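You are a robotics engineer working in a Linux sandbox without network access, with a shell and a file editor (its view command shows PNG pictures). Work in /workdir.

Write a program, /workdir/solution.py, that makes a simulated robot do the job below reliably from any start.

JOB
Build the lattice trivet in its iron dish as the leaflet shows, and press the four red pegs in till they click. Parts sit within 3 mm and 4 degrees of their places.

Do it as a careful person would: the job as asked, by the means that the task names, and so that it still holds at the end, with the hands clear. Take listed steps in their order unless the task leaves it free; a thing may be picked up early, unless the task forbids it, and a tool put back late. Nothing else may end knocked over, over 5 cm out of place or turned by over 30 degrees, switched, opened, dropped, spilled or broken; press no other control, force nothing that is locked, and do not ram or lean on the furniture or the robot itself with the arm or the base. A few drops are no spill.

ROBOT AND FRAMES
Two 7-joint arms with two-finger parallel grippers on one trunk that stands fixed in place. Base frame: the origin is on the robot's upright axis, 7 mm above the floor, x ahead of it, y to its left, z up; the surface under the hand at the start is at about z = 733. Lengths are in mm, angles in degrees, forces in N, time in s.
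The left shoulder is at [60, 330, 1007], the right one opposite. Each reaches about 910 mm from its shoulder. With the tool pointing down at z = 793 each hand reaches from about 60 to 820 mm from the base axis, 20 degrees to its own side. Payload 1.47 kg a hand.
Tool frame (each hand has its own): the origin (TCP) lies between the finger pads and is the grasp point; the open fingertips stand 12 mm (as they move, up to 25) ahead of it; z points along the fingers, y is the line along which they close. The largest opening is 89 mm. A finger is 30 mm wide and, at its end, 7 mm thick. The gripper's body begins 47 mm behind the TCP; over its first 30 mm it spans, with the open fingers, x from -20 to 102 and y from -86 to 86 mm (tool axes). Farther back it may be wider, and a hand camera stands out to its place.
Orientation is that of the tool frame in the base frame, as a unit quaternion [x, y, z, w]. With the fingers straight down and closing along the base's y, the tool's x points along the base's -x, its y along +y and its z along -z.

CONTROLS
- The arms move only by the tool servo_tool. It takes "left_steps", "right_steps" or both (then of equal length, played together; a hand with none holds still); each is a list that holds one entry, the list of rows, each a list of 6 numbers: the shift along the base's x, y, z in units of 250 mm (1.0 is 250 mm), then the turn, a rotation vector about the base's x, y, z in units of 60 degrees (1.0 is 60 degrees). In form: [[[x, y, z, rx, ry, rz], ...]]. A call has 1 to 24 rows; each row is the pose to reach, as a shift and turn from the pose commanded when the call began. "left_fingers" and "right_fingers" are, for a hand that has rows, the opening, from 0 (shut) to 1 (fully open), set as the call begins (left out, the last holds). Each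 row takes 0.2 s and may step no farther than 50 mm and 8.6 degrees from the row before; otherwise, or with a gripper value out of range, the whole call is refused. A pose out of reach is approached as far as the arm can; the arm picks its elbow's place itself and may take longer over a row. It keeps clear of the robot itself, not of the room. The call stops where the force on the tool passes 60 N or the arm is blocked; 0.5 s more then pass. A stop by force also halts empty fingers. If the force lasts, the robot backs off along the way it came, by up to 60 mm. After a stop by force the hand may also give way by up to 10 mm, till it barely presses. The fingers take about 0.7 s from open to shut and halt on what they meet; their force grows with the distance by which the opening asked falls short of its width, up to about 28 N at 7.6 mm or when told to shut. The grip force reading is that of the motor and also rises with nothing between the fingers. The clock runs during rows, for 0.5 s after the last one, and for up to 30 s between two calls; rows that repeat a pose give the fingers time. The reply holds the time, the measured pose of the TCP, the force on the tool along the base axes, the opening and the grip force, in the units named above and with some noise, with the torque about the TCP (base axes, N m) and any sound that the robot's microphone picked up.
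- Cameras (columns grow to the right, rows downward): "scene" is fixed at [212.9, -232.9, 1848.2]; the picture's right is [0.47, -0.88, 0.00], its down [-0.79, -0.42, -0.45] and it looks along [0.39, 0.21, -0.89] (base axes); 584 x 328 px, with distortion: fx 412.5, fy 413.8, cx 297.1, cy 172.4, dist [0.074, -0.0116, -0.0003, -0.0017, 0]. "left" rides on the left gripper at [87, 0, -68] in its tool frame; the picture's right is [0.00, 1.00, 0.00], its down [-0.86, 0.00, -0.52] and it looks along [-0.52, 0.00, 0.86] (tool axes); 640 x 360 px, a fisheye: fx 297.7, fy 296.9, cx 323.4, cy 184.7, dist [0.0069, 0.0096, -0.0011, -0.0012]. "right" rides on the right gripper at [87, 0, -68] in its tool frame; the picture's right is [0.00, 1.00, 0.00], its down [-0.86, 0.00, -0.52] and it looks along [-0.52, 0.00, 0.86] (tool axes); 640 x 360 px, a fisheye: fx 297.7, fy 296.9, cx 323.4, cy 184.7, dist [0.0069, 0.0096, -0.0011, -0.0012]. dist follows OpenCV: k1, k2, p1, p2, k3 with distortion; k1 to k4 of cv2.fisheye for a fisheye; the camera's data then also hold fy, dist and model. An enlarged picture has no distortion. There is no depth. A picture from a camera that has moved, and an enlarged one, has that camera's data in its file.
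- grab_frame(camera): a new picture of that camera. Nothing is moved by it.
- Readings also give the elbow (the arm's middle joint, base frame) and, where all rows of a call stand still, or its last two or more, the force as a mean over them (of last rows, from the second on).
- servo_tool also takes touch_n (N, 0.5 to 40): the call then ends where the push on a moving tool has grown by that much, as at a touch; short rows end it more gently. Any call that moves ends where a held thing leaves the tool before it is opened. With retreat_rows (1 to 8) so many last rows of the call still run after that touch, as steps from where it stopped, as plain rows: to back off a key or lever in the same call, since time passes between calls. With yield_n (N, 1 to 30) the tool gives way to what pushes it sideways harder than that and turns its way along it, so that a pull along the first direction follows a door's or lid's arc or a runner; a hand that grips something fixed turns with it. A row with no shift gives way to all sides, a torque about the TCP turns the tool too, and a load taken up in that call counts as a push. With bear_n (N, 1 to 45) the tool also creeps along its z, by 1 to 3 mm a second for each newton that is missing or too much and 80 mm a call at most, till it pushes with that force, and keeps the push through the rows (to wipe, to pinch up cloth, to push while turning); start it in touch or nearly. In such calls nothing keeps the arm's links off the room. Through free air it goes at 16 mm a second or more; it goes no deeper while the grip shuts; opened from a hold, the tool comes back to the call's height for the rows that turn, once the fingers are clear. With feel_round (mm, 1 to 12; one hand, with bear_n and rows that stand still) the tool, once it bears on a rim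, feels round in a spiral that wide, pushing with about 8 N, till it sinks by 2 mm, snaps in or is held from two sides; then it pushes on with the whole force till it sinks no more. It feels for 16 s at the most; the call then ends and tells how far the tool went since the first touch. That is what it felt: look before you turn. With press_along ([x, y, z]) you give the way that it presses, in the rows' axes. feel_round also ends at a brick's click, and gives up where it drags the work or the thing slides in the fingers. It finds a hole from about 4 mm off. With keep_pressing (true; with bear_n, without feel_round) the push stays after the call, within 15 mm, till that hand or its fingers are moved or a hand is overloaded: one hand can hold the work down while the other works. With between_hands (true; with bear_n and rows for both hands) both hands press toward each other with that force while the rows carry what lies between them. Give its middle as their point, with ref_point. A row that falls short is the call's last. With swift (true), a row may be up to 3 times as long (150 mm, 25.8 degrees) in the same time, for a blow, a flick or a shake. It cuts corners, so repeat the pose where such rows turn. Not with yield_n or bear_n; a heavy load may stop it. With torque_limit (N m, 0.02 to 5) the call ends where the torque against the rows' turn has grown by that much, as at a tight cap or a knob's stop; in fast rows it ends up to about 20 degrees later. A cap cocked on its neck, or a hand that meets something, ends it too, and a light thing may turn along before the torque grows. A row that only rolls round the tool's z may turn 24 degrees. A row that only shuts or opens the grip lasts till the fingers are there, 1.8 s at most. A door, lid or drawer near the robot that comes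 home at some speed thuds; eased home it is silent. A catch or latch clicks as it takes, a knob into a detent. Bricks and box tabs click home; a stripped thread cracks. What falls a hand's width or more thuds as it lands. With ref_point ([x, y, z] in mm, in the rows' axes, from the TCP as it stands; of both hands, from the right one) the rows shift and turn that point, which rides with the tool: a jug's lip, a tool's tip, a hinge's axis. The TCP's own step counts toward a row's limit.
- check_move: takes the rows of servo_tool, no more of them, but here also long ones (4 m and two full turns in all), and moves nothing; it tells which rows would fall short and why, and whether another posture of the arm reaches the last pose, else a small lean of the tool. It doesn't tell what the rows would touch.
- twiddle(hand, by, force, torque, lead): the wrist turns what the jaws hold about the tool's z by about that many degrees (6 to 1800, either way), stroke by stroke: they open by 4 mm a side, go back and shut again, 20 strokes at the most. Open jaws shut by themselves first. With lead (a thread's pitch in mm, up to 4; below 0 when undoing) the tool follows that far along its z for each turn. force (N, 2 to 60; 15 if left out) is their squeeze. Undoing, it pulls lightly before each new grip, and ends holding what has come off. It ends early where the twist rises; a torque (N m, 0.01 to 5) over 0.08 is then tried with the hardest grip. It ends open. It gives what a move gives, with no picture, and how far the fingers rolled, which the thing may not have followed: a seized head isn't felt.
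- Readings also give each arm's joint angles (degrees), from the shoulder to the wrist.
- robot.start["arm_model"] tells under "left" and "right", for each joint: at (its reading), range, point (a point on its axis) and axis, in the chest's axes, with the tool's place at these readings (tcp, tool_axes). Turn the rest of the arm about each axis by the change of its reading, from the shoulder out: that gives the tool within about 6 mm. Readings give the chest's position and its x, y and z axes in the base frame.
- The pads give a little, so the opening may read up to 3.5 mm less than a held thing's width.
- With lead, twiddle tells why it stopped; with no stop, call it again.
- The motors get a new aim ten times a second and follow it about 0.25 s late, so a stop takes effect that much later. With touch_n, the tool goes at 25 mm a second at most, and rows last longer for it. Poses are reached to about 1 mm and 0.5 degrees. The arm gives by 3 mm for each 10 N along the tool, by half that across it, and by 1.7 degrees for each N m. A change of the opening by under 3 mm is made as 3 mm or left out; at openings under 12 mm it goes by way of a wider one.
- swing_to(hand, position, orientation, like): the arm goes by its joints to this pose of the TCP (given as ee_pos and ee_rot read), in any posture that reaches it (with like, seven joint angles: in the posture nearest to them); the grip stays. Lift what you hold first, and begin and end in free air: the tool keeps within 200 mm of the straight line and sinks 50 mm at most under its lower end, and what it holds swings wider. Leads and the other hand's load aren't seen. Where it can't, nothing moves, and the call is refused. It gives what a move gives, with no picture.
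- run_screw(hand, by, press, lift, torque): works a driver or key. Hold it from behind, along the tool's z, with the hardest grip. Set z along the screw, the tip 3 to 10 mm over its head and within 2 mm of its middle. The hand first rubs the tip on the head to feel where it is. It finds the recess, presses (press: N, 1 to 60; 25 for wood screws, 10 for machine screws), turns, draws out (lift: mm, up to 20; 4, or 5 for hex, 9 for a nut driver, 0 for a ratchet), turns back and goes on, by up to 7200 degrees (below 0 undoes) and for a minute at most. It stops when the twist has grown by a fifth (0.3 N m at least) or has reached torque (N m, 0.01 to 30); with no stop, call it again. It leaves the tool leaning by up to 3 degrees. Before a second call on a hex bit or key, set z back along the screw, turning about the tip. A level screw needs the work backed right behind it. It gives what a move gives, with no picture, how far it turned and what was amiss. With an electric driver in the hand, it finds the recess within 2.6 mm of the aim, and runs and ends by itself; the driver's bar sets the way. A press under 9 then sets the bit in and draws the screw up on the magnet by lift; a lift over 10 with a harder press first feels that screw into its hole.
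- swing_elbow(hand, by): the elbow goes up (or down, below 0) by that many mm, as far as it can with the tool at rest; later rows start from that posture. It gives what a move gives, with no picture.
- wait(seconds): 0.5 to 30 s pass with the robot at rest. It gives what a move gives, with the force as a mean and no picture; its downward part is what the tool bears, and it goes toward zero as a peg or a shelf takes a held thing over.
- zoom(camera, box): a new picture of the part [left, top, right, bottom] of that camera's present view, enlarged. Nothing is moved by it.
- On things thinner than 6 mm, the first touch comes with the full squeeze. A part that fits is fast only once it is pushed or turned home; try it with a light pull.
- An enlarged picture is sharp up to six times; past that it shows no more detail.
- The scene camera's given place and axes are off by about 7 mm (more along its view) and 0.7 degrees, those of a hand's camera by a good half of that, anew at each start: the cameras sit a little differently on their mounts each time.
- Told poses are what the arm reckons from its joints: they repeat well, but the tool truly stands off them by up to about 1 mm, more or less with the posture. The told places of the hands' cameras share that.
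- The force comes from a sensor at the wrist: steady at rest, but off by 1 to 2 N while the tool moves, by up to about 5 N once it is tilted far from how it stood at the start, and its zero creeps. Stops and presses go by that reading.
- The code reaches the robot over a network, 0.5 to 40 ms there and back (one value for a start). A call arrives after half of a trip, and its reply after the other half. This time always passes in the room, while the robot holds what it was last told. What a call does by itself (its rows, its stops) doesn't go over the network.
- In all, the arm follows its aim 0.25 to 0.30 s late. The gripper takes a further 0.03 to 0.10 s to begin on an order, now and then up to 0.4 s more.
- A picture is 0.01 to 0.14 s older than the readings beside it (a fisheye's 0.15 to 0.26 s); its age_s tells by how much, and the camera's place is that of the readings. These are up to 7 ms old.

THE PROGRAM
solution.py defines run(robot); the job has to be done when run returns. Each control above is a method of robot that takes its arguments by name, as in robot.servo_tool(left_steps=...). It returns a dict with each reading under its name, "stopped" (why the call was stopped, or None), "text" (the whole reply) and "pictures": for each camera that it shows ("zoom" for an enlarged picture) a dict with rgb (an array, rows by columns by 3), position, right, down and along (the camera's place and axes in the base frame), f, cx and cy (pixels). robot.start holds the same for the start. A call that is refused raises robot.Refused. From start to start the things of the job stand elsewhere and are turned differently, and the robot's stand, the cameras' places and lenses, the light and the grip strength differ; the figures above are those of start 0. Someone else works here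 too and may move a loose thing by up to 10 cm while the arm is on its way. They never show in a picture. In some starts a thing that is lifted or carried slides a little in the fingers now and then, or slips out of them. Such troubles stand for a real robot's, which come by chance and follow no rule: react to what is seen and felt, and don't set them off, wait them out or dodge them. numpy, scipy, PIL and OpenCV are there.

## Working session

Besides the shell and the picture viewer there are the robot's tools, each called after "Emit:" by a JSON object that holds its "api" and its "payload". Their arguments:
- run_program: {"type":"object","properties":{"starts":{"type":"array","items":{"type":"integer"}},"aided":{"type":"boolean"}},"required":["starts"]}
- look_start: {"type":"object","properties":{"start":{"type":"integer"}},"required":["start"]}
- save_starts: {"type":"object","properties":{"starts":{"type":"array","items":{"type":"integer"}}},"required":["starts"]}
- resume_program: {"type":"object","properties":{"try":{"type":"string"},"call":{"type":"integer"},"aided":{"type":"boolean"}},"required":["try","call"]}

Start 0 reads:
time: 0.0
left_ee_pos: [462.1, 267.0, 983.2]
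left_ee_rot: [0.0, 1.0, -0.002, 0.001]
left_ft_force: [0.0, 0.0, 0.0]
left_moment: [0.0, 0.0, 0.0]
left_grip_width: 88.8
left_gripper_force: 0.1
left_joint angles: [89.6, -40.4, -65.5, 125.2, -37.2, 77.2, -140.1]
left_elbow: [105.9, 504.0, 1243.8]
right_ee_pos: [475.1, -188.0, 980.1]
right_ee_rot: [0.0, 1.0, 0.0, 0.0]
right_ft_force: [0.0, 0.0, 0.0]
right_moment: [0.0, 0.0, 0.0]
right_grip_width: 88.8
right_gripper_force: 0.2
right_joint angles: [65.8, -9.0, -44.6, 121.7, -7.0, 64.9, -155.5]
right_elbow: [90.1, -353.1, 1302.1]
chest position: [0.1, -0.0, 1007.0]
chest axes: [[1.0, 0.0, 0.0], [0.0, 1.0, 0.0], [0.0, 0.0, 1.0]]
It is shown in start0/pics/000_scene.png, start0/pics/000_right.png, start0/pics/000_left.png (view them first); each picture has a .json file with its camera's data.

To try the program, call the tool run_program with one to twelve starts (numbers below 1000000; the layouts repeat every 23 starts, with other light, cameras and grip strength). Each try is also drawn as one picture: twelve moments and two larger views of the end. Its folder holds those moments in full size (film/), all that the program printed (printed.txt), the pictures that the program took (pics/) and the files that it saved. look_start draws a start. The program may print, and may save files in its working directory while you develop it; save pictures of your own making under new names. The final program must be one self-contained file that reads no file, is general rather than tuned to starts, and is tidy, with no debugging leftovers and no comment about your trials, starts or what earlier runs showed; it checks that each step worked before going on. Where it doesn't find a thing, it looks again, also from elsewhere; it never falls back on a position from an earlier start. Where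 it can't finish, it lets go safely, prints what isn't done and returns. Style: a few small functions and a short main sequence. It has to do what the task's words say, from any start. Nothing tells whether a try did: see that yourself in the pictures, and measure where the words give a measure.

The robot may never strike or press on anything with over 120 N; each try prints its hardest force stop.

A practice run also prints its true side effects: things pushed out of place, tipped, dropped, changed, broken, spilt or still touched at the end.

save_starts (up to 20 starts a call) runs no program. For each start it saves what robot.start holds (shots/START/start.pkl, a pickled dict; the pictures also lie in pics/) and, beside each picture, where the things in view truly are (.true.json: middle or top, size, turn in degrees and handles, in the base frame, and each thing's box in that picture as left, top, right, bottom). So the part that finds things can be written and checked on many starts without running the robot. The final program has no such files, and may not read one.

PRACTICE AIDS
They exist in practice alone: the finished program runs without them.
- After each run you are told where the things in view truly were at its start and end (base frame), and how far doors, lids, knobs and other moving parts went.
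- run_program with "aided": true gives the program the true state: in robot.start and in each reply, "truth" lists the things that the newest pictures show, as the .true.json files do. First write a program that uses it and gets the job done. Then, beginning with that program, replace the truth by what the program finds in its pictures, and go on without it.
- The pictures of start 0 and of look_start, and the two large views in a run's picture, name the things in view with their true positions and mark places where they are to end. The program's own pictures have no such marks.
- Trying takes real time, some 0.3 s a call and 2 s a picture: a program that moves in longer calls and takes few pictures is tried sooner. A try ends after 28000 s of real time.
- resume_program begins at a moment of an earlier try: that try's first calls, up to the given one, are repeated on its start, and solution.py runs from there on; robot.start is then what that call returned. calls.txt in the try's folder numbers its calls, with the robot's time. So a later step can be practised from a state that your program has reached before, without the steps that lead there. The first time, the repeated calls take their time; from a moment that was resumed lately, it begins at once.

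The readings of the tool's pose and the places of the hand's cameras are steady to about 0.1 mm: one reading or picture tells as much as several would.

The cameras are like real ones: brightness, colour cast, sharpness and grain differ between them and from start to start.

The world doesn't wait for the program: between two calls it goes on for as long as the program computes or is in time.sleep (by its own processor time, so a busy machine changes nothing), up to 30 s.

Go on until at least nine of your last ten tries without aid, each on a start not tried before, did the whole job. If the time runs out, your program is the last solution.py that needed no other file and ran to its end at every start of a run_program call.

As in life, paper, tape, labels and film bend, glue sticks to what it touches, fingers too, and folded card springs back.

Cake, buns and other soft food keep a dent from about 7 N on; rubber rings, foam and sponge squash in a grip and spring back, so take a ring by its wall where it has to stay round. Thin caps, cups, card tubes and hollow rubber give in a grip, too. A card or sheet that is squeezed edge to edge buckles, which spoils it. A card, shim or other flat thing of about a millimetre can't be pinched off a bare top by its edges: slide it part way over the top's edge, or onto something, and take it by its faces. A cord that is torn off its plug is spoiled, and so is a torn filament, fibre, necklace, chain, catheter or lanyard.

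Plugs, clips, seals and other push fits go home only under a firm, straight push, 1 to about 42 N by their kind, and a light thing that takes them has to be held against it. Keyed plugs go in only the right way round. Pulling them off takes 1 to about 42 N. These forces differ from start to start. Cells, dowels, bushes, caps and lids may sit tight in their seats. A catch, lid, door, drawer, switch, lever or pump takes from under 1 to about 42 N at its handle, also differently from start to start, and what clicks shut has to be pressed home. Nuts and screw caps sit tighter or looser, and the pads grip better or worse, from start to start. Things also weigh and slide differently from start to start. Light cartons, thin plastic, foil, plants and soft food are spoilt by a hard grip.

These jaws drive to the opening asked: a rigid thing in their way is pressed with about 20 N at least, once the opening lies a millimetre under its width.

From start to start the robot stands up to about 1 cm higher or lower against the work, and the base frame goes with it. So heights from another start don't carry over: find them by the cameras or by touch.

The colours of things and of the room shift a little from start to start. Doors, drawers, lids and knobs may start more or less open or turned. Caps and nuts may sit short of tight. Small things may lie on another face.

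```bash
cd /workdir && ls -laR . | head -50 && for f in start0/pics/*.json; do echo $f; cat $f; echo; done; nproc; free -g
```

```text
.:
total 16
drwxr-xr-x  4 agent agent 4096 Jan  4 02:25 .
drwxr-xr-x 22 root  root  4096 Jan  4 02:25 ..
drwxr-xr-x  2 agent agent 4096 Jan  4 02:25 pics
drwxr-xr-x  3 agent agent 4096 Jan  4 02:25 start0

./pics:
total 8
drwxr-xr-x 2 agent agent 4096 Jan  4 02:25 .
drwxr-xr-x 4 agent agent 4096 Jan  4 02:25 ..

./start0:
total 12
drwxr-xr-x 3 agent agent 4096 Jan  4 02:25 .
drwxr-xr-x 4 agent agent 4096 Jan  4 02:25 ..
drwxr-xr-x 2 agent agent 4096 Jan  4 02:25 pics

./start0/pics:
total 956
drwxr-xr-x 2 agent agent   4096 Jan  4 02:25 .
drwxr-xr-x 3 agent agent   4096 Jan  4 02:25 ..
-rw-r--r-- 1 agent agent    272 Jan  1  1970 000_left.json
-rw-r--r-- 1 agent agent 350382 Jan  1  1970 000_left.png
-rw-r--r-- 1 agent agent    272 Jan  1  1970 000_right.json
-rw-r--r-- 1 agent agent 282532 Jan  1  1970 000_right.png
-rw-r--r-- 1 agent agent    275 Jan  1  1970 000_scene.json
-rw-r--r-- 1 agent agent 321117 Jan  1  1970 000_scene.png
start0/pics/000_left.json
{"position": [375.4, 266.5, 1049.8], "right": [-0.0007, 1.0, -0.0019], "down": [0.8548, 0.0016, 0.5189], "along": [0.5189, -0.0013, -0.8548], "f": 297.7, "cx": 323.4, "cy": 184.7, "fy": 296.9, "dist": [0.0069, 0.0096, -0.0011, -0.0012], "model": "fisheye", "age_s": 0.203}
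start0/pics/000_right.json
{"position": [388.8, -187.8, 1048.5], "right": [-0.0005, 1.0, 0.0017], "down": [0.8558, -0.0005, 0.5173], "along": [0.5173, 0.0016, -0.8558], "f": 297.7, "cx": 323.4, "cy": 184.7, "fy": 296.9, "dist": [0.0069, 0.0096, -0.0011, -0.0012], "model": "fisheye", "age_s": 0.166}
start0/pics/000_scene.json
{"position": [212.9, -232.9, 1848.2], "right": [0.471, -0.8822, 0.0], "down": [-0.7888, -0.4211, -0.4477], "along": [0.3949, 0.2108, -0.8942], "f": 412.5, "cx": 297.1, "cy": 172.4, "fy": 413.8, "dist": [0.074, -0.0116, -0.0003, -0.0017, 0], "model": "radial", "age_s": 0.034}
2
               total        used        free      shared  buff/cache   available
Mem:               3           0           3           0           0           3
Swap:              0           0           0
```

View /workdir/start0/pics/000_scene.png

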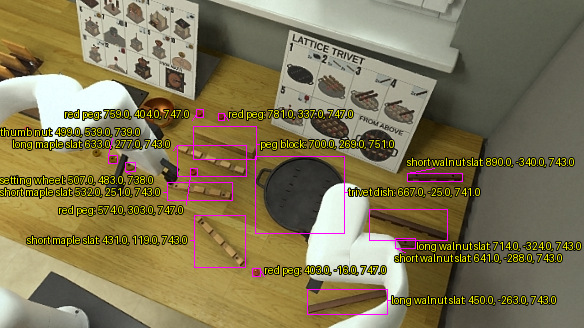

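View /workdir/start0/pics/000_right.png

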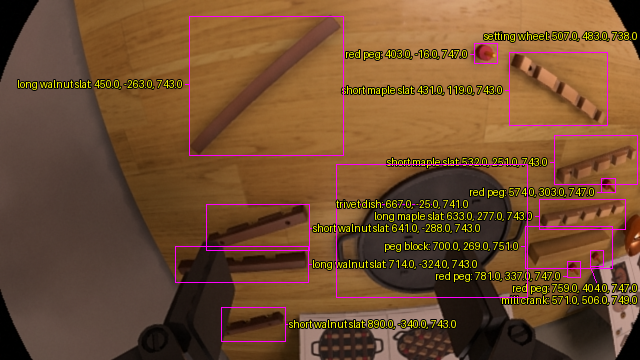

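View /workdir/start0/pics/000_left.png

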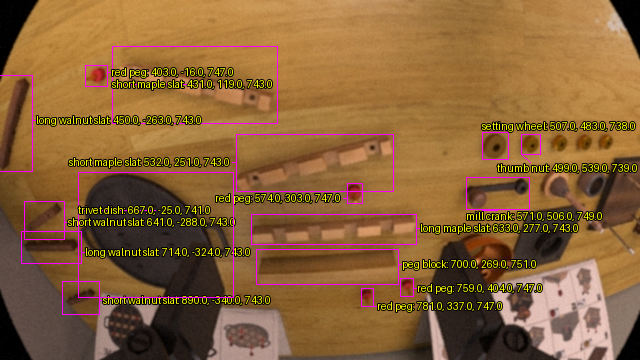

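Emit:
{"api": "save_starts", "payload": {"starts": [0,1,2,3,4,5,6,7,8,9,10,11]}}

```text
shots/0: start.pkl, pics/000_scene.true.json, pics/000_right.true.json, pics/000_left.true.json
shots/1: start.pkl, pics/000_scene.true.json, pics/000_right.true.json, pics/000_left.true.json
shots/2: start.pkl, pics/000_scene.true.json, pics/000_right.true.json, pics/000_left.true.json
shots/3: start.pkl, pics/000_scene.true.json, pics/000_right.true.json, pics/000_left.true.json
shots/4: start.pkl, pics/000_scene.true.json, pics/000_right.true.json, pics/000_left.true.json
shots/5: start.pkl, pics/000_scene.true.json, pics/000_right.true.json, pics/000_left.true.json
shots/6: start.pkl, pics/000_scene.true.json, pics/000_right.true.json, pics/000_left.true.json
shots/7: start.pkl, pics/000_scene.true.json, pics/000_right.true.json, pics/000_left.true.json
shots/8: start.pkl, pics/000_scene.true.json, pics/000_right.true.json, pics/000_left.true.json
shots/9: start.pkl, pics/000_scene.true.json, pics/000_right.true.json, pics/000_left.true.json
shots/10: start.pkl, pics/000_scene.true.json, pics/000_right.true.json, pics/000_left.true.json
shots/11: start.pkl, pics/000_scene.true.json, pics/000_right.true.json, pics/000_left.true.json
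```

```bash
cd /workdir && cat > solution.py <<'EOF'
import numpy as np
from PIL import Image
def run(robot):
    print({k:v for k,v in robot.start.items() if k!='pictures'})
    for i,b in enumerate([[270,25,450,175],[280,28,370,100],[350,45,445,120],[275,80,365,150],[340,105,435,175],[245,145,355,240],[160,100,270,210]]):
        r=robot.zoom(camera='scene',box=b)
        print(r['text'])
        p=r['pictures']['zoom']
        print({k:v for k,v in p.items() if k!='rgb'},p['rgb'].shape)
        Image.fromarray(p['rgb']).save(f'z{i}.png')
EOF
```

```text
(no output)
```

Emit:
{"api": "run_program", "payload": {"starts": [0], "aided": true}}

```text
start 0: the program ran to its end; ended at 1 s after 7 calls; force stops 0; side effects: none; picture: runs/002_start0/film.png
truly, at the start (base frame, mm): short maple slat middle [532.0, 251.0, 743.0], turned -74.0 degrees; long maple slat middle [633.0, 277.0, 743.0], turned -85.0 degrees; short maple slat middle [431.0, 119.0, 743.0], turned -106.0 degrees; short walnut slat middle [641.0, -288.0, 743.0], turned -68.0 degrees; long walnut slat middle [450.0, -263.0, 743.0], turned -50.0 degrees; long walnut slat middle [714.0, -324.0, 743.0], turned -82.0 degrees; short walnut slat middle [890.0, -340.0, 743.0], turned 117.0 degrees; red peg middle [574.0, 303.0, 747.0], turned -122.0 degrees; red peg middle [759.0, 404.0, 747.0], turned 171.0 degrees; red peg middle [781.0, 337.0, 747.0], turned -30.0 degrees; red peg middle [403.0, -16.0, 747.0], turned 129.0 degrees; setting wheel middle [507.0, 483.0, 738.0], turned -85.0 degrees; peg block middle [700.0, 269.0, 751.0], turned -85.0 degrees; mill crank middle [571.0, 506.0, 749.0], turned -85.0 degrees; trivet dish middle [667.0, -25.0, 741.0], turned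 -85.0 degrees; thumb nut middle [499.0, 539.0, 739.0], turned -85.0 degrees
truly, at the end (base frame, mm): short maple slat middle [532.0, 251.0, 743.0], turned -74.0 degrees; long maple slat middle [633.0, 277.0, 743.0], turned -85.0 degrees; short maple slat middle [431.0, 119.0, 743.0], turned -106.0 degrees; short walnut slat middle [641.0, -288.0, 743.0], turned -68.0 degrees; long walnut slat middle [450.0, -263.0, 743.0], turned -50.0 degrees; long walnut slat middle [714.0, -324.0, 743.0], turned -82.0 degrees; short walnut slat middle [890.0, -340.0, 743.0], turned 117.0 degrees; red peg middle [574.0, 303.0, 747.0], turned -122.0 degrees; red peg middle [759.0, 404.0, 747.0], turned 171.0 degrees; red peg middle [781.0, 337.0, 747.0], turned -30.0 degrees; red peg middle [403.0, -16.0, 747.0], turned 129.0 degrees; setting wheel middle [507.0, 483.0, 738.0], turned -85.0 degrees; peg block middle [700.0, 269.0, 751.0], turned -85.0 degrees; mill crank middle [571.0, 506.0, 749.0], turned -85.0 degrees; trivet dish middle [667.0, -25.0, 741.0], turned -85.0 degrees; thumb nut middle [499.0, 539.0, 739.0], turned -85.0 degrees
5.8, -219.6, 219.9], [405.8, -219.6, 219.9], [474.9, -188.0, 122.9]], 'axis': [[0.0, 0.0, 1.0], [-0.9123, 0.4096, 0.0], [-0.0642, -0.143, 0.9876], [-0.3652, 0.9244, 0.1101], [0.8241, 0.376, -0.4235], [-0.4149, 0.9099, 0.0004], [0.0002, 0.0006, -1.0]], 'slides': [False, False, False, False, False, False, False], 'tcp': [475.0, -187.9, -26.9], 'tool_axes': [[-1.0, -0.0003, -0.0002], [-0.0003, 1.0, 0.0006], [0.0002, 0.0006, -1.0]]}}}
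2.21 times; it has an f, cx and cy of its own
{'position': array([ 212.9, -232.9, 1848.2]), 'right': array([ 0.471 , -0.8822,  0.    ]), 'down': array([-0.7888, -0.4211, -0.4477]), 'along': array([ 0.3949,  0.2108, -0.8942]), 'f': 911.9, 'cx': 154.2, 'cy': 321.5, 'age_s': 0.051} (327, 584, 3)
4.63 times; it has an f, cx and cy of its own
{'position': array([ 212.9, -232.9, 1848.2]), 'right': array([ 0.471 , -0.8822,  0.    ]), 'down': array([-0.7888, -0.4211, -0.4477]), 'along': array([ 0.3949,  0.2108, -0.8942]), 'f': 1908.9, 'cx': 163.2, 'cy': 659.9, 'age_s': 0.047} (327, 584, 3)
4.41 times; it has an f, cx and cy of its own
{'position': array([ 212.9, -232.9, 1848.2]), 'right': array([ 0.471 , -0.8822,  0.    ]), 'down': array([-0.7888, -0.4211, -0.4477]), 'along': array([ 0.3949,  0.2108, -0.8942]), 'f': 1818.6, 'cx': -147.2, 'cy': 555.3, 'age_s': 0.043} (327, 584, 3)
4.72 times; it has an f, cx and cy of its own
{'position': array([ 212.9, -232.9, 1848.2]), 'right': array([ 0.471 , -0.8822,  0.    ]), 'down': array([-0.7888, -0.4211, -0.4477]), 'along': array([ 0.3949,  0.2108, -0.8942]), 'f': 1945.7, 'cx': 184.1, 'cy': 432.4, 'age_s': 0.039} (327, 584, 3)
4.70 times; it has an f, cx and cy of its own
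{'position': array([ 212.9, -232.9, 1848.2]), 'right': array([ 0.471 , -0.8822,  0.    ]), 'down': array([-0.7888, -0.4211, -0.4477]), 'along': array([ 0.3949,  0.2108, -0.8942]), 'f': 1938.7, 'cx': -130.7, 'cy': 315.0, 'age_s': 0.035} (327, 584, 3)
3.46 times; it has an f, cx and cy of its own
{'position': array([ 212.9, -232.9, 1848.2]), 'right': array([ 0.471 , -0.8822,  0.    ]), 'down': array([-0.7888, -0.4211, -0.4477]), 'along': array([ 0.3949,  0.2108, -0.8942]), 'f': 1426.6, 'cx': 281.8, 'cy': 94.5, 'age_s': 0.031} (327, 584, 3)
2.99 times; it has an f, cx and cy of its own
{'position': array([ 212.9, -232.9, 1848.2]), 'right': array([ 0.471 , -0.8822,  0.    ]), 'down': array([-0.7888, -0.4211, -0.4477]), 'along': array([ 0.3949,  0.2108, -0.8942]), 'f': 1233.7, 'cx': 535.3, 'cy': 215.2, 'age_s': 0.037} (327, 584, 3)
```

```bash
cd /workdir && ls -R runs shots/0 | head -80; cat runs/002_start0/printed.txt | head -c 9000; echo; cat shots/0/pics/000_scene.true.json
```

```text
runs:
002_start0

runs/002_start0:
calls.txt
film
film.png
pics
printed.txt
solution.py
z0.png
z1.png
z2.png
z3.png
z4.png
z5.png
z6.png

runs/002_start0/film:
00_0s.png
01_0s.png
02_0s.png
03_0s.png
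04_0s.png
05_0s.png
06_1s.png
07_1s.png
08_1s.png
09_1s.png
10_1s.png
11_1s.png

runs/002_start0/pics:
000_left.json
000_left.png
000_right.json
000_right.png
000_scene.json
000_scene.png
001_zoom.json
001_zoom.png
002_zoom.json
002_zoom.png
003_zoom.json
003_zoom.png
004_zoom.json
004_zoom.png
005_zoom.json
005_zoom.png
006_zoom.json
006_zoom.png
007_zoom.json
007_zoom.png

shots/0:
pics
start.pkl

shots/0/pics:
000_left.json
000_left.png
000_left.true.json
000_right.json
000_right.png
000_right.true.json
000_scene.json
000_scene.png
000_scene.true.json
{'stopped': None, 'text': 'time: 0.0\nleft_ee_pos: [462.1, 267.0, 983.2]\nleft_ee_rot: [0.0, 1.0, -0.002, 0.001]\nleft_ft_force: [0.0, 0.0, 0.0]\nleft_moment: [0.0, 0.0, 0.0]\nleft_grip_width: 88.8\nleft_gripper_force: 0.1\nleft_joint angles: [89.6, -40.4, -65.5, 125.2, -37.2, 77.2, -140.1]\nleft_elbow: [105.9, 504.0, 1243.8]\nright_ee_pos: [475.1, -188.0, 980.1]\nright_ee_rot: [0.0, 1.0, 0.0, 0.0]\nright_ft_force: [0.0, 0.0, 0.0]\nright_moment: [0.0, 0.0, 0.0]\nright_grip_width: 88.8\nright_gripper_force: 0.2\nright_joint angles: [65.8, -9.0, -44.6, 121.7, -7.0, 64.9, -155.5]\nright_elbow: [90.1, -353.1, 1302.1]\nchest position: [0.1, -0.0, 1007.0]\nchest axes: [[1.0, 0.0, 0.0], [0.0, 1.0, 0.0], [0.0, 0.0, 1.0]]', 'time': 0.0, 'left_ee_pos': [462.1, 267.0, 983.2], 'left_ee_rot': [0.0, 1.0, -0.002, 0.001], 'left_ft_force': [0.0, 0.0, 0.0], 'left_moment': [0.0, 0.0, 0.0], 'left_grip_width': 88.8, 'left_gripper_force': 0.1, 'left_joint angles': [89.6, -40.4, -65.5, 125.2, -37.2, 77.2, -140.1], 'left_elbow': [105.9, 504.0, 1243.8], 'right_ee_pos': [475.1, -188.0, 980.1], 'right_ee_rot': [0.0, 1.0, 0.0, 0.0], 'right_ft_force': [0.0, 0.0, 0.0], 'right_moment': [0.0, 0.0, 0.0], 'right_grip_width': 88.8, 'right_gripper_force':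 0.2, 'right_joint angles': [65.8, -9.0, -44.6, 121.7, -7.0, 64.9, -155.5], 'right_elbow': [90.1, -353.1, 1302.1], 'chest position': [0.1, -0.0, 1007.0], 'chest axes': [[1.0, 0.0, 0.0], [0.0, 1.0, 0.0], [0.0, 0.0, 1.0]], 'truth': [{'name': 'short maple slat', 'centre': [532.0, 251.0, 743.0], 'size': [187.0, 16.0, 20.0], 'yaw': -74.0, 'tilt': 0, 'foot_top_z': [733.0, 753.0]}, {'name': 'long maple slat', 'centre': [633.0, 277.0, 743.0], 'size': [221.0, 16.0, 20.0], 'yaw': -85.0, 'tilt': 0, 'foot_top_z': [733.0, 753.0]}, {'name': 'short maple slat', 'centre': [431.0, 119.0, 743.0], 'size': [187.0, 16.0, 20.0], 'yaw': -106.0, 'tilt': 0, 'foot_top_z': [733.0, 753.0]}, {'name': 'short walnut slat', 'centre': [641.0, -288.0, 743.0], 'size': [154.0, 16.0, 20.0], 'yaw': -68.0, 'tilt': 0, 'foot_top_z': [733.0, 753.0]}, {'name': 'long walnut slat', 'centre': [450.0, -263.0, 743.0], 'size': [212.0, 16.0, 20.0], 'yaw': -50.0, 'tilt': 0, 'foot_top_z': [733.0, 753.0]}, {'name': 'long walnut slat', 'centre': [714.0, -324.0, 743.0], 'size': [212.0, 16.0, 20.0], 'yaw': -82.0, 'tilt': 0, 'foot_top_z': [733.0, 753.0]}, {'name': 'short walnut slat', 'centre': [890.0, -340.0, 743.0], 'size': [154.0, 16.0, 20.0], 'yaw': 117.0, 'tilt': 0, 'foot_top_z': [733.0, 753.0]}, {'name': 'red peg', 'centre': [574.0, 303.0, 747.0], 'size': [18.0, 18.0, 30.0], 'yaw': -122.0, 'tilt': 180, 'foot_top_z': [733.0, 762.0]}, {'name': 'red peg', 'centre': [759.0, 404.0, 747.0], 'size': [18.0, 18.0, 30.0], 'yaw': 171.0, 'tilt': 180, 'foot_top_z': [733.0, 762.0]}, {'name': 'red peg', 'centre': [781.0, 337.0, 747.0], 'size': [18.0, 18.0, 30.0], 'yaw': -30.0, 'tilt': 180, 'foot_top_z': [733.0, 762.0]}, {'name': 'red peg', 'centre': [403.0, -16.0, 747.0], 'size': [18.0, 18.0, 30.0], 'yaw': 129.0, 'tilt': 180, 'foot_top_z':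 [733.0, 762.0]}, {'name': 'setting wheel', 'centre': [507.0, 483.0, 738.0], 'size': [31.0, 31.0, 10.0], 'yaw': -85.0, 'tilt': 0, 'foot_top_z': [733.0, 743.0]}, {'name': 'peg block', 'centre': [700.0, 269.0, 751.0], 'size': [200.0, 36.0, 22.0], 'yaw': -85.0, 'tilt': 90, 'foot_top_z': [733.0, 769.0]}, {'name': 'mill crank', 'centre': [571.0, 506.0, 749.0], 'size': [105.0, 25.0, 33.0], 'yaw': -85.0, 'tilt': 0, 'foot_top_z': [733.0, 766.0]}, {'name': 'trivet dish', 'centre': [667.0, -25.0, 741.0], 'size': [307.0, 240.0, 17.0], 'yaw': -85.0, 'tilt': 0, 'foot_top_z': [733.0, 750.0]}, {'name': 'thumb nut', 'centre': [499.0, 539.0, 739.0], 'size': [22.0, 22.0, 13.0], 'yaw': -85.0, 'tilt': 0, 'foot_top_z': [733.0, 746.0]}], 'arm_model': {'left': {'at': [89.57, -40.42, -65.48, 125.18, -37.16, 77.16, -140.06], 'range': [[-175.0, 175.0], [-116.0, 118.0], [-175.0, 175.0], [-3.0, 181.0], [-175.0, 175.0], [-95.0, 178.0], [-175.0, 175.0]], 'point': [[60.0, 330.0, 0.0], [60.0, 330.0, 0.0], [58.6, 520.0, 223.1], [106.5, 503.7, 237.2], [403.2, 316.6, 222.5], [403.2, 316.6, 222.5], [461.7, 267.5, 125.8]], 'axis': [[0.0, 0.0, -1.0], [1.0, 0.0076, 0.0], [0.0049, -0.6484, -0.7613], [0.4097, 0.6958, -0.5899], [-0.7484, 0.6262, 0.2187], [0.6416, 0.767, -0.0006], [-0.0023, 0.0027, 1.0]], 'slides': [False, False, False, False, False, False, False], 'tcp': [462.1, 267.1, -24.0], 'tool_axes': [[-1.0, -0.0004, -0.0023], [-0.0004, 1.0, -0.0027], [0.0023, -0.0027, -1.0]]}, 'right': {'at': [65.82, -9.02, -44.62, 121.67, -6.95, 64.92, -155.5], 'range': [[-175.0, 175.0], [-116.0, 118.0], [-175.0, 175.0], [-3.0, 181.0], [-175.0, 175.0], [-95.0, 178.0], [-175.0, 175.0]], 'point': [[60.0, -330.0, 0.0], [60.0, -330.0, 0.0], [41.2, -371.9, 289.4], [89.9, -353.3, 295.2], [405.8, -219.6, 219.9], [405.8, -219.6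, 219.9], [474.9, -188.0, 122.9]], 'axis': [[0.0, 0.0, 1.0], [-0.9123, 0.4096, 0.0], [-0.0642, -0.143, 0.9876], [-0.3652, 0.9244, 0.1101], [0.8241, 0.376, -0.4235], [-0.4149, 0.9099, 0.0004], [0.0002, 0.0006, -1.0]], 'slides': [False, False, False, False, False, False, False], 'tcp': [475.0, -187.9, -26.9], 'tool_axes': [[-1.0, -0.0003, -0.0002], [-0.0003, 1.0, 0.0006], [0.0002, 0.0006, -1.0]]}}}
2.21 times; it has an f, cx and cy of its own
{'position': array([ 212.9, -232.9, 1848.2]), 'right': array([ 0.471 , -0.8822,  0.    ]), 'down': array([-0.7888, -0.4211, -0.4477]), 'along': array([ 0.3949,  0.2108, -0.8942]), 'f': 911.9, 'cx': 154.2, 'cy': 321.5, 'age_s': 0.051} (327, 584, 3)
4.63 times; it has an f, cx and cy of its own
{'position': array([ 212.9, -232.9, 1848.2]), 'right': array([ 0.471 , -0.8822,  0.    ]), 'down': array([-0.7888, -0.4211, -0.4477]), 'along': array([ 0.3949,  0.2108, -0.8942]), 'f': 1908.9, 'cx': 163.2, 'cy': 659.9, 'age_s': 0.047} (327, 584, 3)
4.41 times; it has an f, cx and cy of its own
{'position': array([ 212.9, -232.9, 1848.2]), 'right': array([ 0.471 , -0.8822,  0.    ]), 'down': array([-0.7888, -0.4211, -0.4477]), 'along': array([ 0.3949,  0.2108, -0.8942]), 'f': 1818.6, 'cx': -147.2, 'cy': 555.3, 'age_s': 0.043} (327, 584, 3)
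4.72 times; it has an f, cx and cy of its own
{'position': array([ 212.9, -232.9, 1848.2]), 'right': array([ 0.471 , -0.8822,  0.    ]), 'down': array([-0.7888, -0.4211, -0.4477]), 'along': array([ 0.3949,  0.2108, -0.8942]), 'f': 1945.7, 'cx': 184.1, 'cy': 432.4, 'age_s': 0.039} (327, 584, 3)
4.70 times; it has an f, cx and cy of its own
{'position': array([ 212.9, -232.9, 1848.2]), 'right': array([ 0.471 , -0.8822,  0.    ]), 'down': array([-0.7888, -0.4211, -0.4477]), 'along': array([ 0.3949,  0.2108, -0.8942]), 'f': 1938.7, 'cx': -130.7, 'cy': 315.0, 'age_s': 0.035} (327, 584, 3)
3.46 times; it has an f, cx and cy of its own
{'position': array([ 212.9, -232.9, 1848.2]), 'right': array([ 0.471 , -0.8822,  0.    ]), 'down': array([-0.7888, -0.4211, -0.4477]), 'along': array([ 0.3949,  0.2108, -0.8942]), 'f': 1426.6, 'cx': 281.8, 'cy': 94.5, 'age_s': 0.031} (327, 584, 3)
2.99 times; it has an f, cx and cy of its own
{'position': array([ 212.9, -232.9, 1848.2]), 'right': array([ 0.471 , -0.8822,  0.    ]), 'down': array([-0.7888, -0.4211, -0.4477]), 'along': array([ 0.3949,  0.2108, -0.8942]), 'f': 1233.7, 'cx': 535.3, 'cy': 215.2, 'age_s': 0.037} (327, 584, 3)

{"time_s": 0.0, "things": [{"name": "short maple slat", "centre": [532.0, 251.0, 743.0], "size": [187.0, 16.0, 20.0], "yaw": -74.0, "tilt": 0, "foot_top_z": [733.0, 753.0], "box": [167, 182, 232, 200]}, {"name": "long maple slat", "centre": [633.0, 277.0, 743.0], "size": [221.0, 16.0, 20.0], "yaw": -85.0, "tilt": 0, "foot_top_z": [733.0, 753.0], "box": [177, 145, 246, 176]}, {"name": "short maple slat", "centre": [431.0, 119.0, 743.0], "size": [187.0, 16.0, 20.0], "yaw": -106.0, "tilt": 0, "foot_top_z": [733.0, 753.0], "box": [194, 215, 245, 267]}, {"name": "short walnut slat", "centre": [641.0, -288.0, 743.0], "size":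 [154.0, 16.0, 20.0], "yaw": -68.0, "tilt": 0, "foot_top_z": [733.0, 753.0], "box": [395, 238, 415, 248]}, {"name": "long walnut slat", "centre": [450.0, -263.0, 743.0], "size": [212.0, 16.0, 20.0], "yaw": -50.0, "tilt": 0, "foot_top_z": [733.0, 753.0], "box": [307, 289, 387, 314]}, {"name": "long walnut slat", "centre": [714.0, -324.0, 743.0], "size": [212.0, 16.0, 20.0], "yaw": -82.0, "tilt": 0, "foot_top_z": [733.0, 753.0], "box": [369, 209, 447, 240]}, {"name": "short walnut slat", "centre": [890.0, -340.0, 743.0], "size": [154.0, 16.0, 20.0], "yaw": 117.0, "tilt": 0, "foot_top_z": [733.0, 753.0], "box": [407, 173, 462, 181]}, {"name": "red peg", "centre": [574.0, 303.0, 747.0], "size": [18.0, 18.0, 30.0], "yaw": -122.0, "tilt": 180, "foot_top_z": [733.0, 762.0], "box": [190, 168, 197, 176]}, {"name": "red peg", "centre": [759.0, 404.0, 747.0], "size": [18.0, 18.0, 30.0], "yaw": 171.0, "tilt": 180, "foot_top_z": [733.0, 762.0], "box": [196, 109, 203, 117]}, {"name": "red peg", "centre": [781.0, 337.0, 747.0], "size": [18.0, 18.0, 30.0], "yaw": -30.0, "tilt": 180, "foot_top_z": [733.0, 762.0], "box": [218, 113, 224, 120]}, {"name": "red peg", "centre": [403.0, -16.0, 747.0], "size": [18.0, 18.0, 30.0], "yaw": 129.0, "tilt": 180, "foot_top_z": [733.0, 762.0], "box": [252, 268, 260, 276]}, {"name": "setting wheel", "centre": [507.0, 483.0, 738.0], "size": [31.0, 31.0, 10.0], "yaw": -85.0, "tilt": 0, "foot_top_z": [733.0, 743.0], "box": [125, 162, 135, 171]}, {"name": "peg block", "centre": [700.0, 269.0, 751.0], "size": [200.0, 36.0, 22.0], "yaw": -85.0, "tilt": 90, "foot_top_z": [733.0, 769.0], "box": [193, 126, 256, 159]}, {"name": "mill crank", "centre": [571.0, 506.0, 749.0], "size": [105.0, 25.0, 33.0], "yaw": -85.0, "tilt": 0, "foot_top_z": [733.0, 766.0]}, {"name":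 "trivet dish", "centre": [667.0, -25.0, 741.0], "size": [307.0, 240.0, 17.0], "yaw": -85.0, "tilt": 0, "foot_top_z": [733.0, 750.0], "box": [255, 156, 344, 233]}, {"name": "thumb nut", "centre": [499.0, 539.0, 739.0], "size": [22.0, 22.0, 13.0], "yaw": -85.0, "tilt": 0, "foot_top_z": [733.0, 746.0], "box": [108, 155, 117, 163]}]}
```

View /workdir/runs/002_start0/film.png

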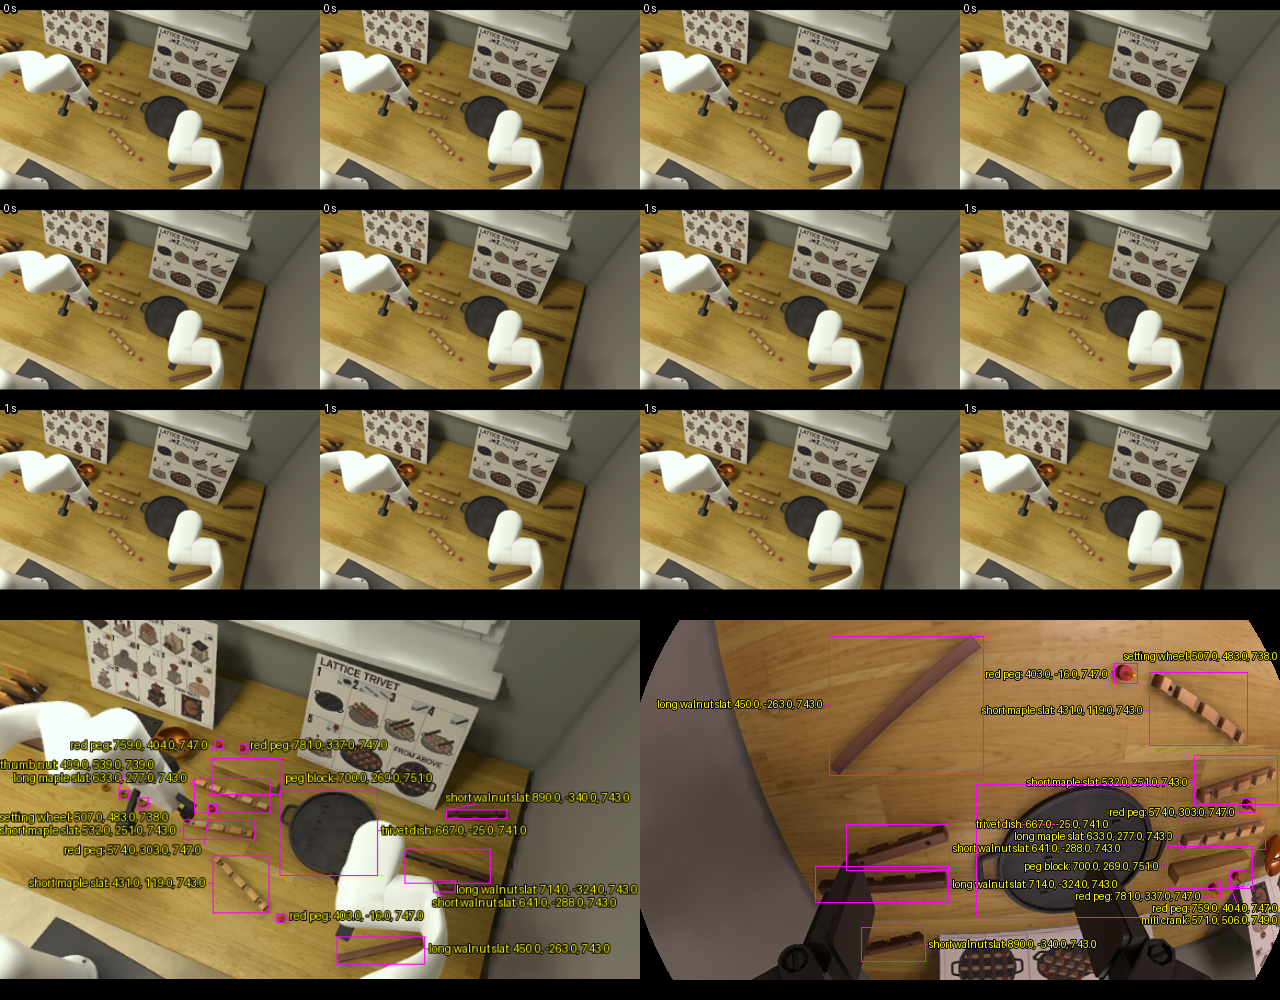

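```bash
cd /workdir && cat > tile.py <<'EOF'
import sys
from PIL import Image
def tile(fs,out,cols=2,scale=1.0):
    ims=[Image.open(f).convert('RGB') if isinstance(f,str) else Image.fromarray(f) for f in fs]
    ims=[i.resize((int(i.width*scale),int(i.height*scale)),Image.LANCZOS) for i in ims]
    w=max(i.width for i in ims);h=max(i.height for i in ims)
    rows=(len(ims)+cols-1)//cols
    o=Image.new('RGB',(w*cols,h*rows))
    for k,i in enumerate(ims):o.paste(i,((k%cols)*w,(k//cols)*h))
    o.save(out)
if __name__=='__main__':
    tile(sys.argv[4:],sys.argv[1],int(sys.argv[2]),float(sys.argv[3]))
EOF
python tile.py /tmp/a.png 2 1.5 runs/002_start0/z[1-6].png
```

```text
(no output)
```

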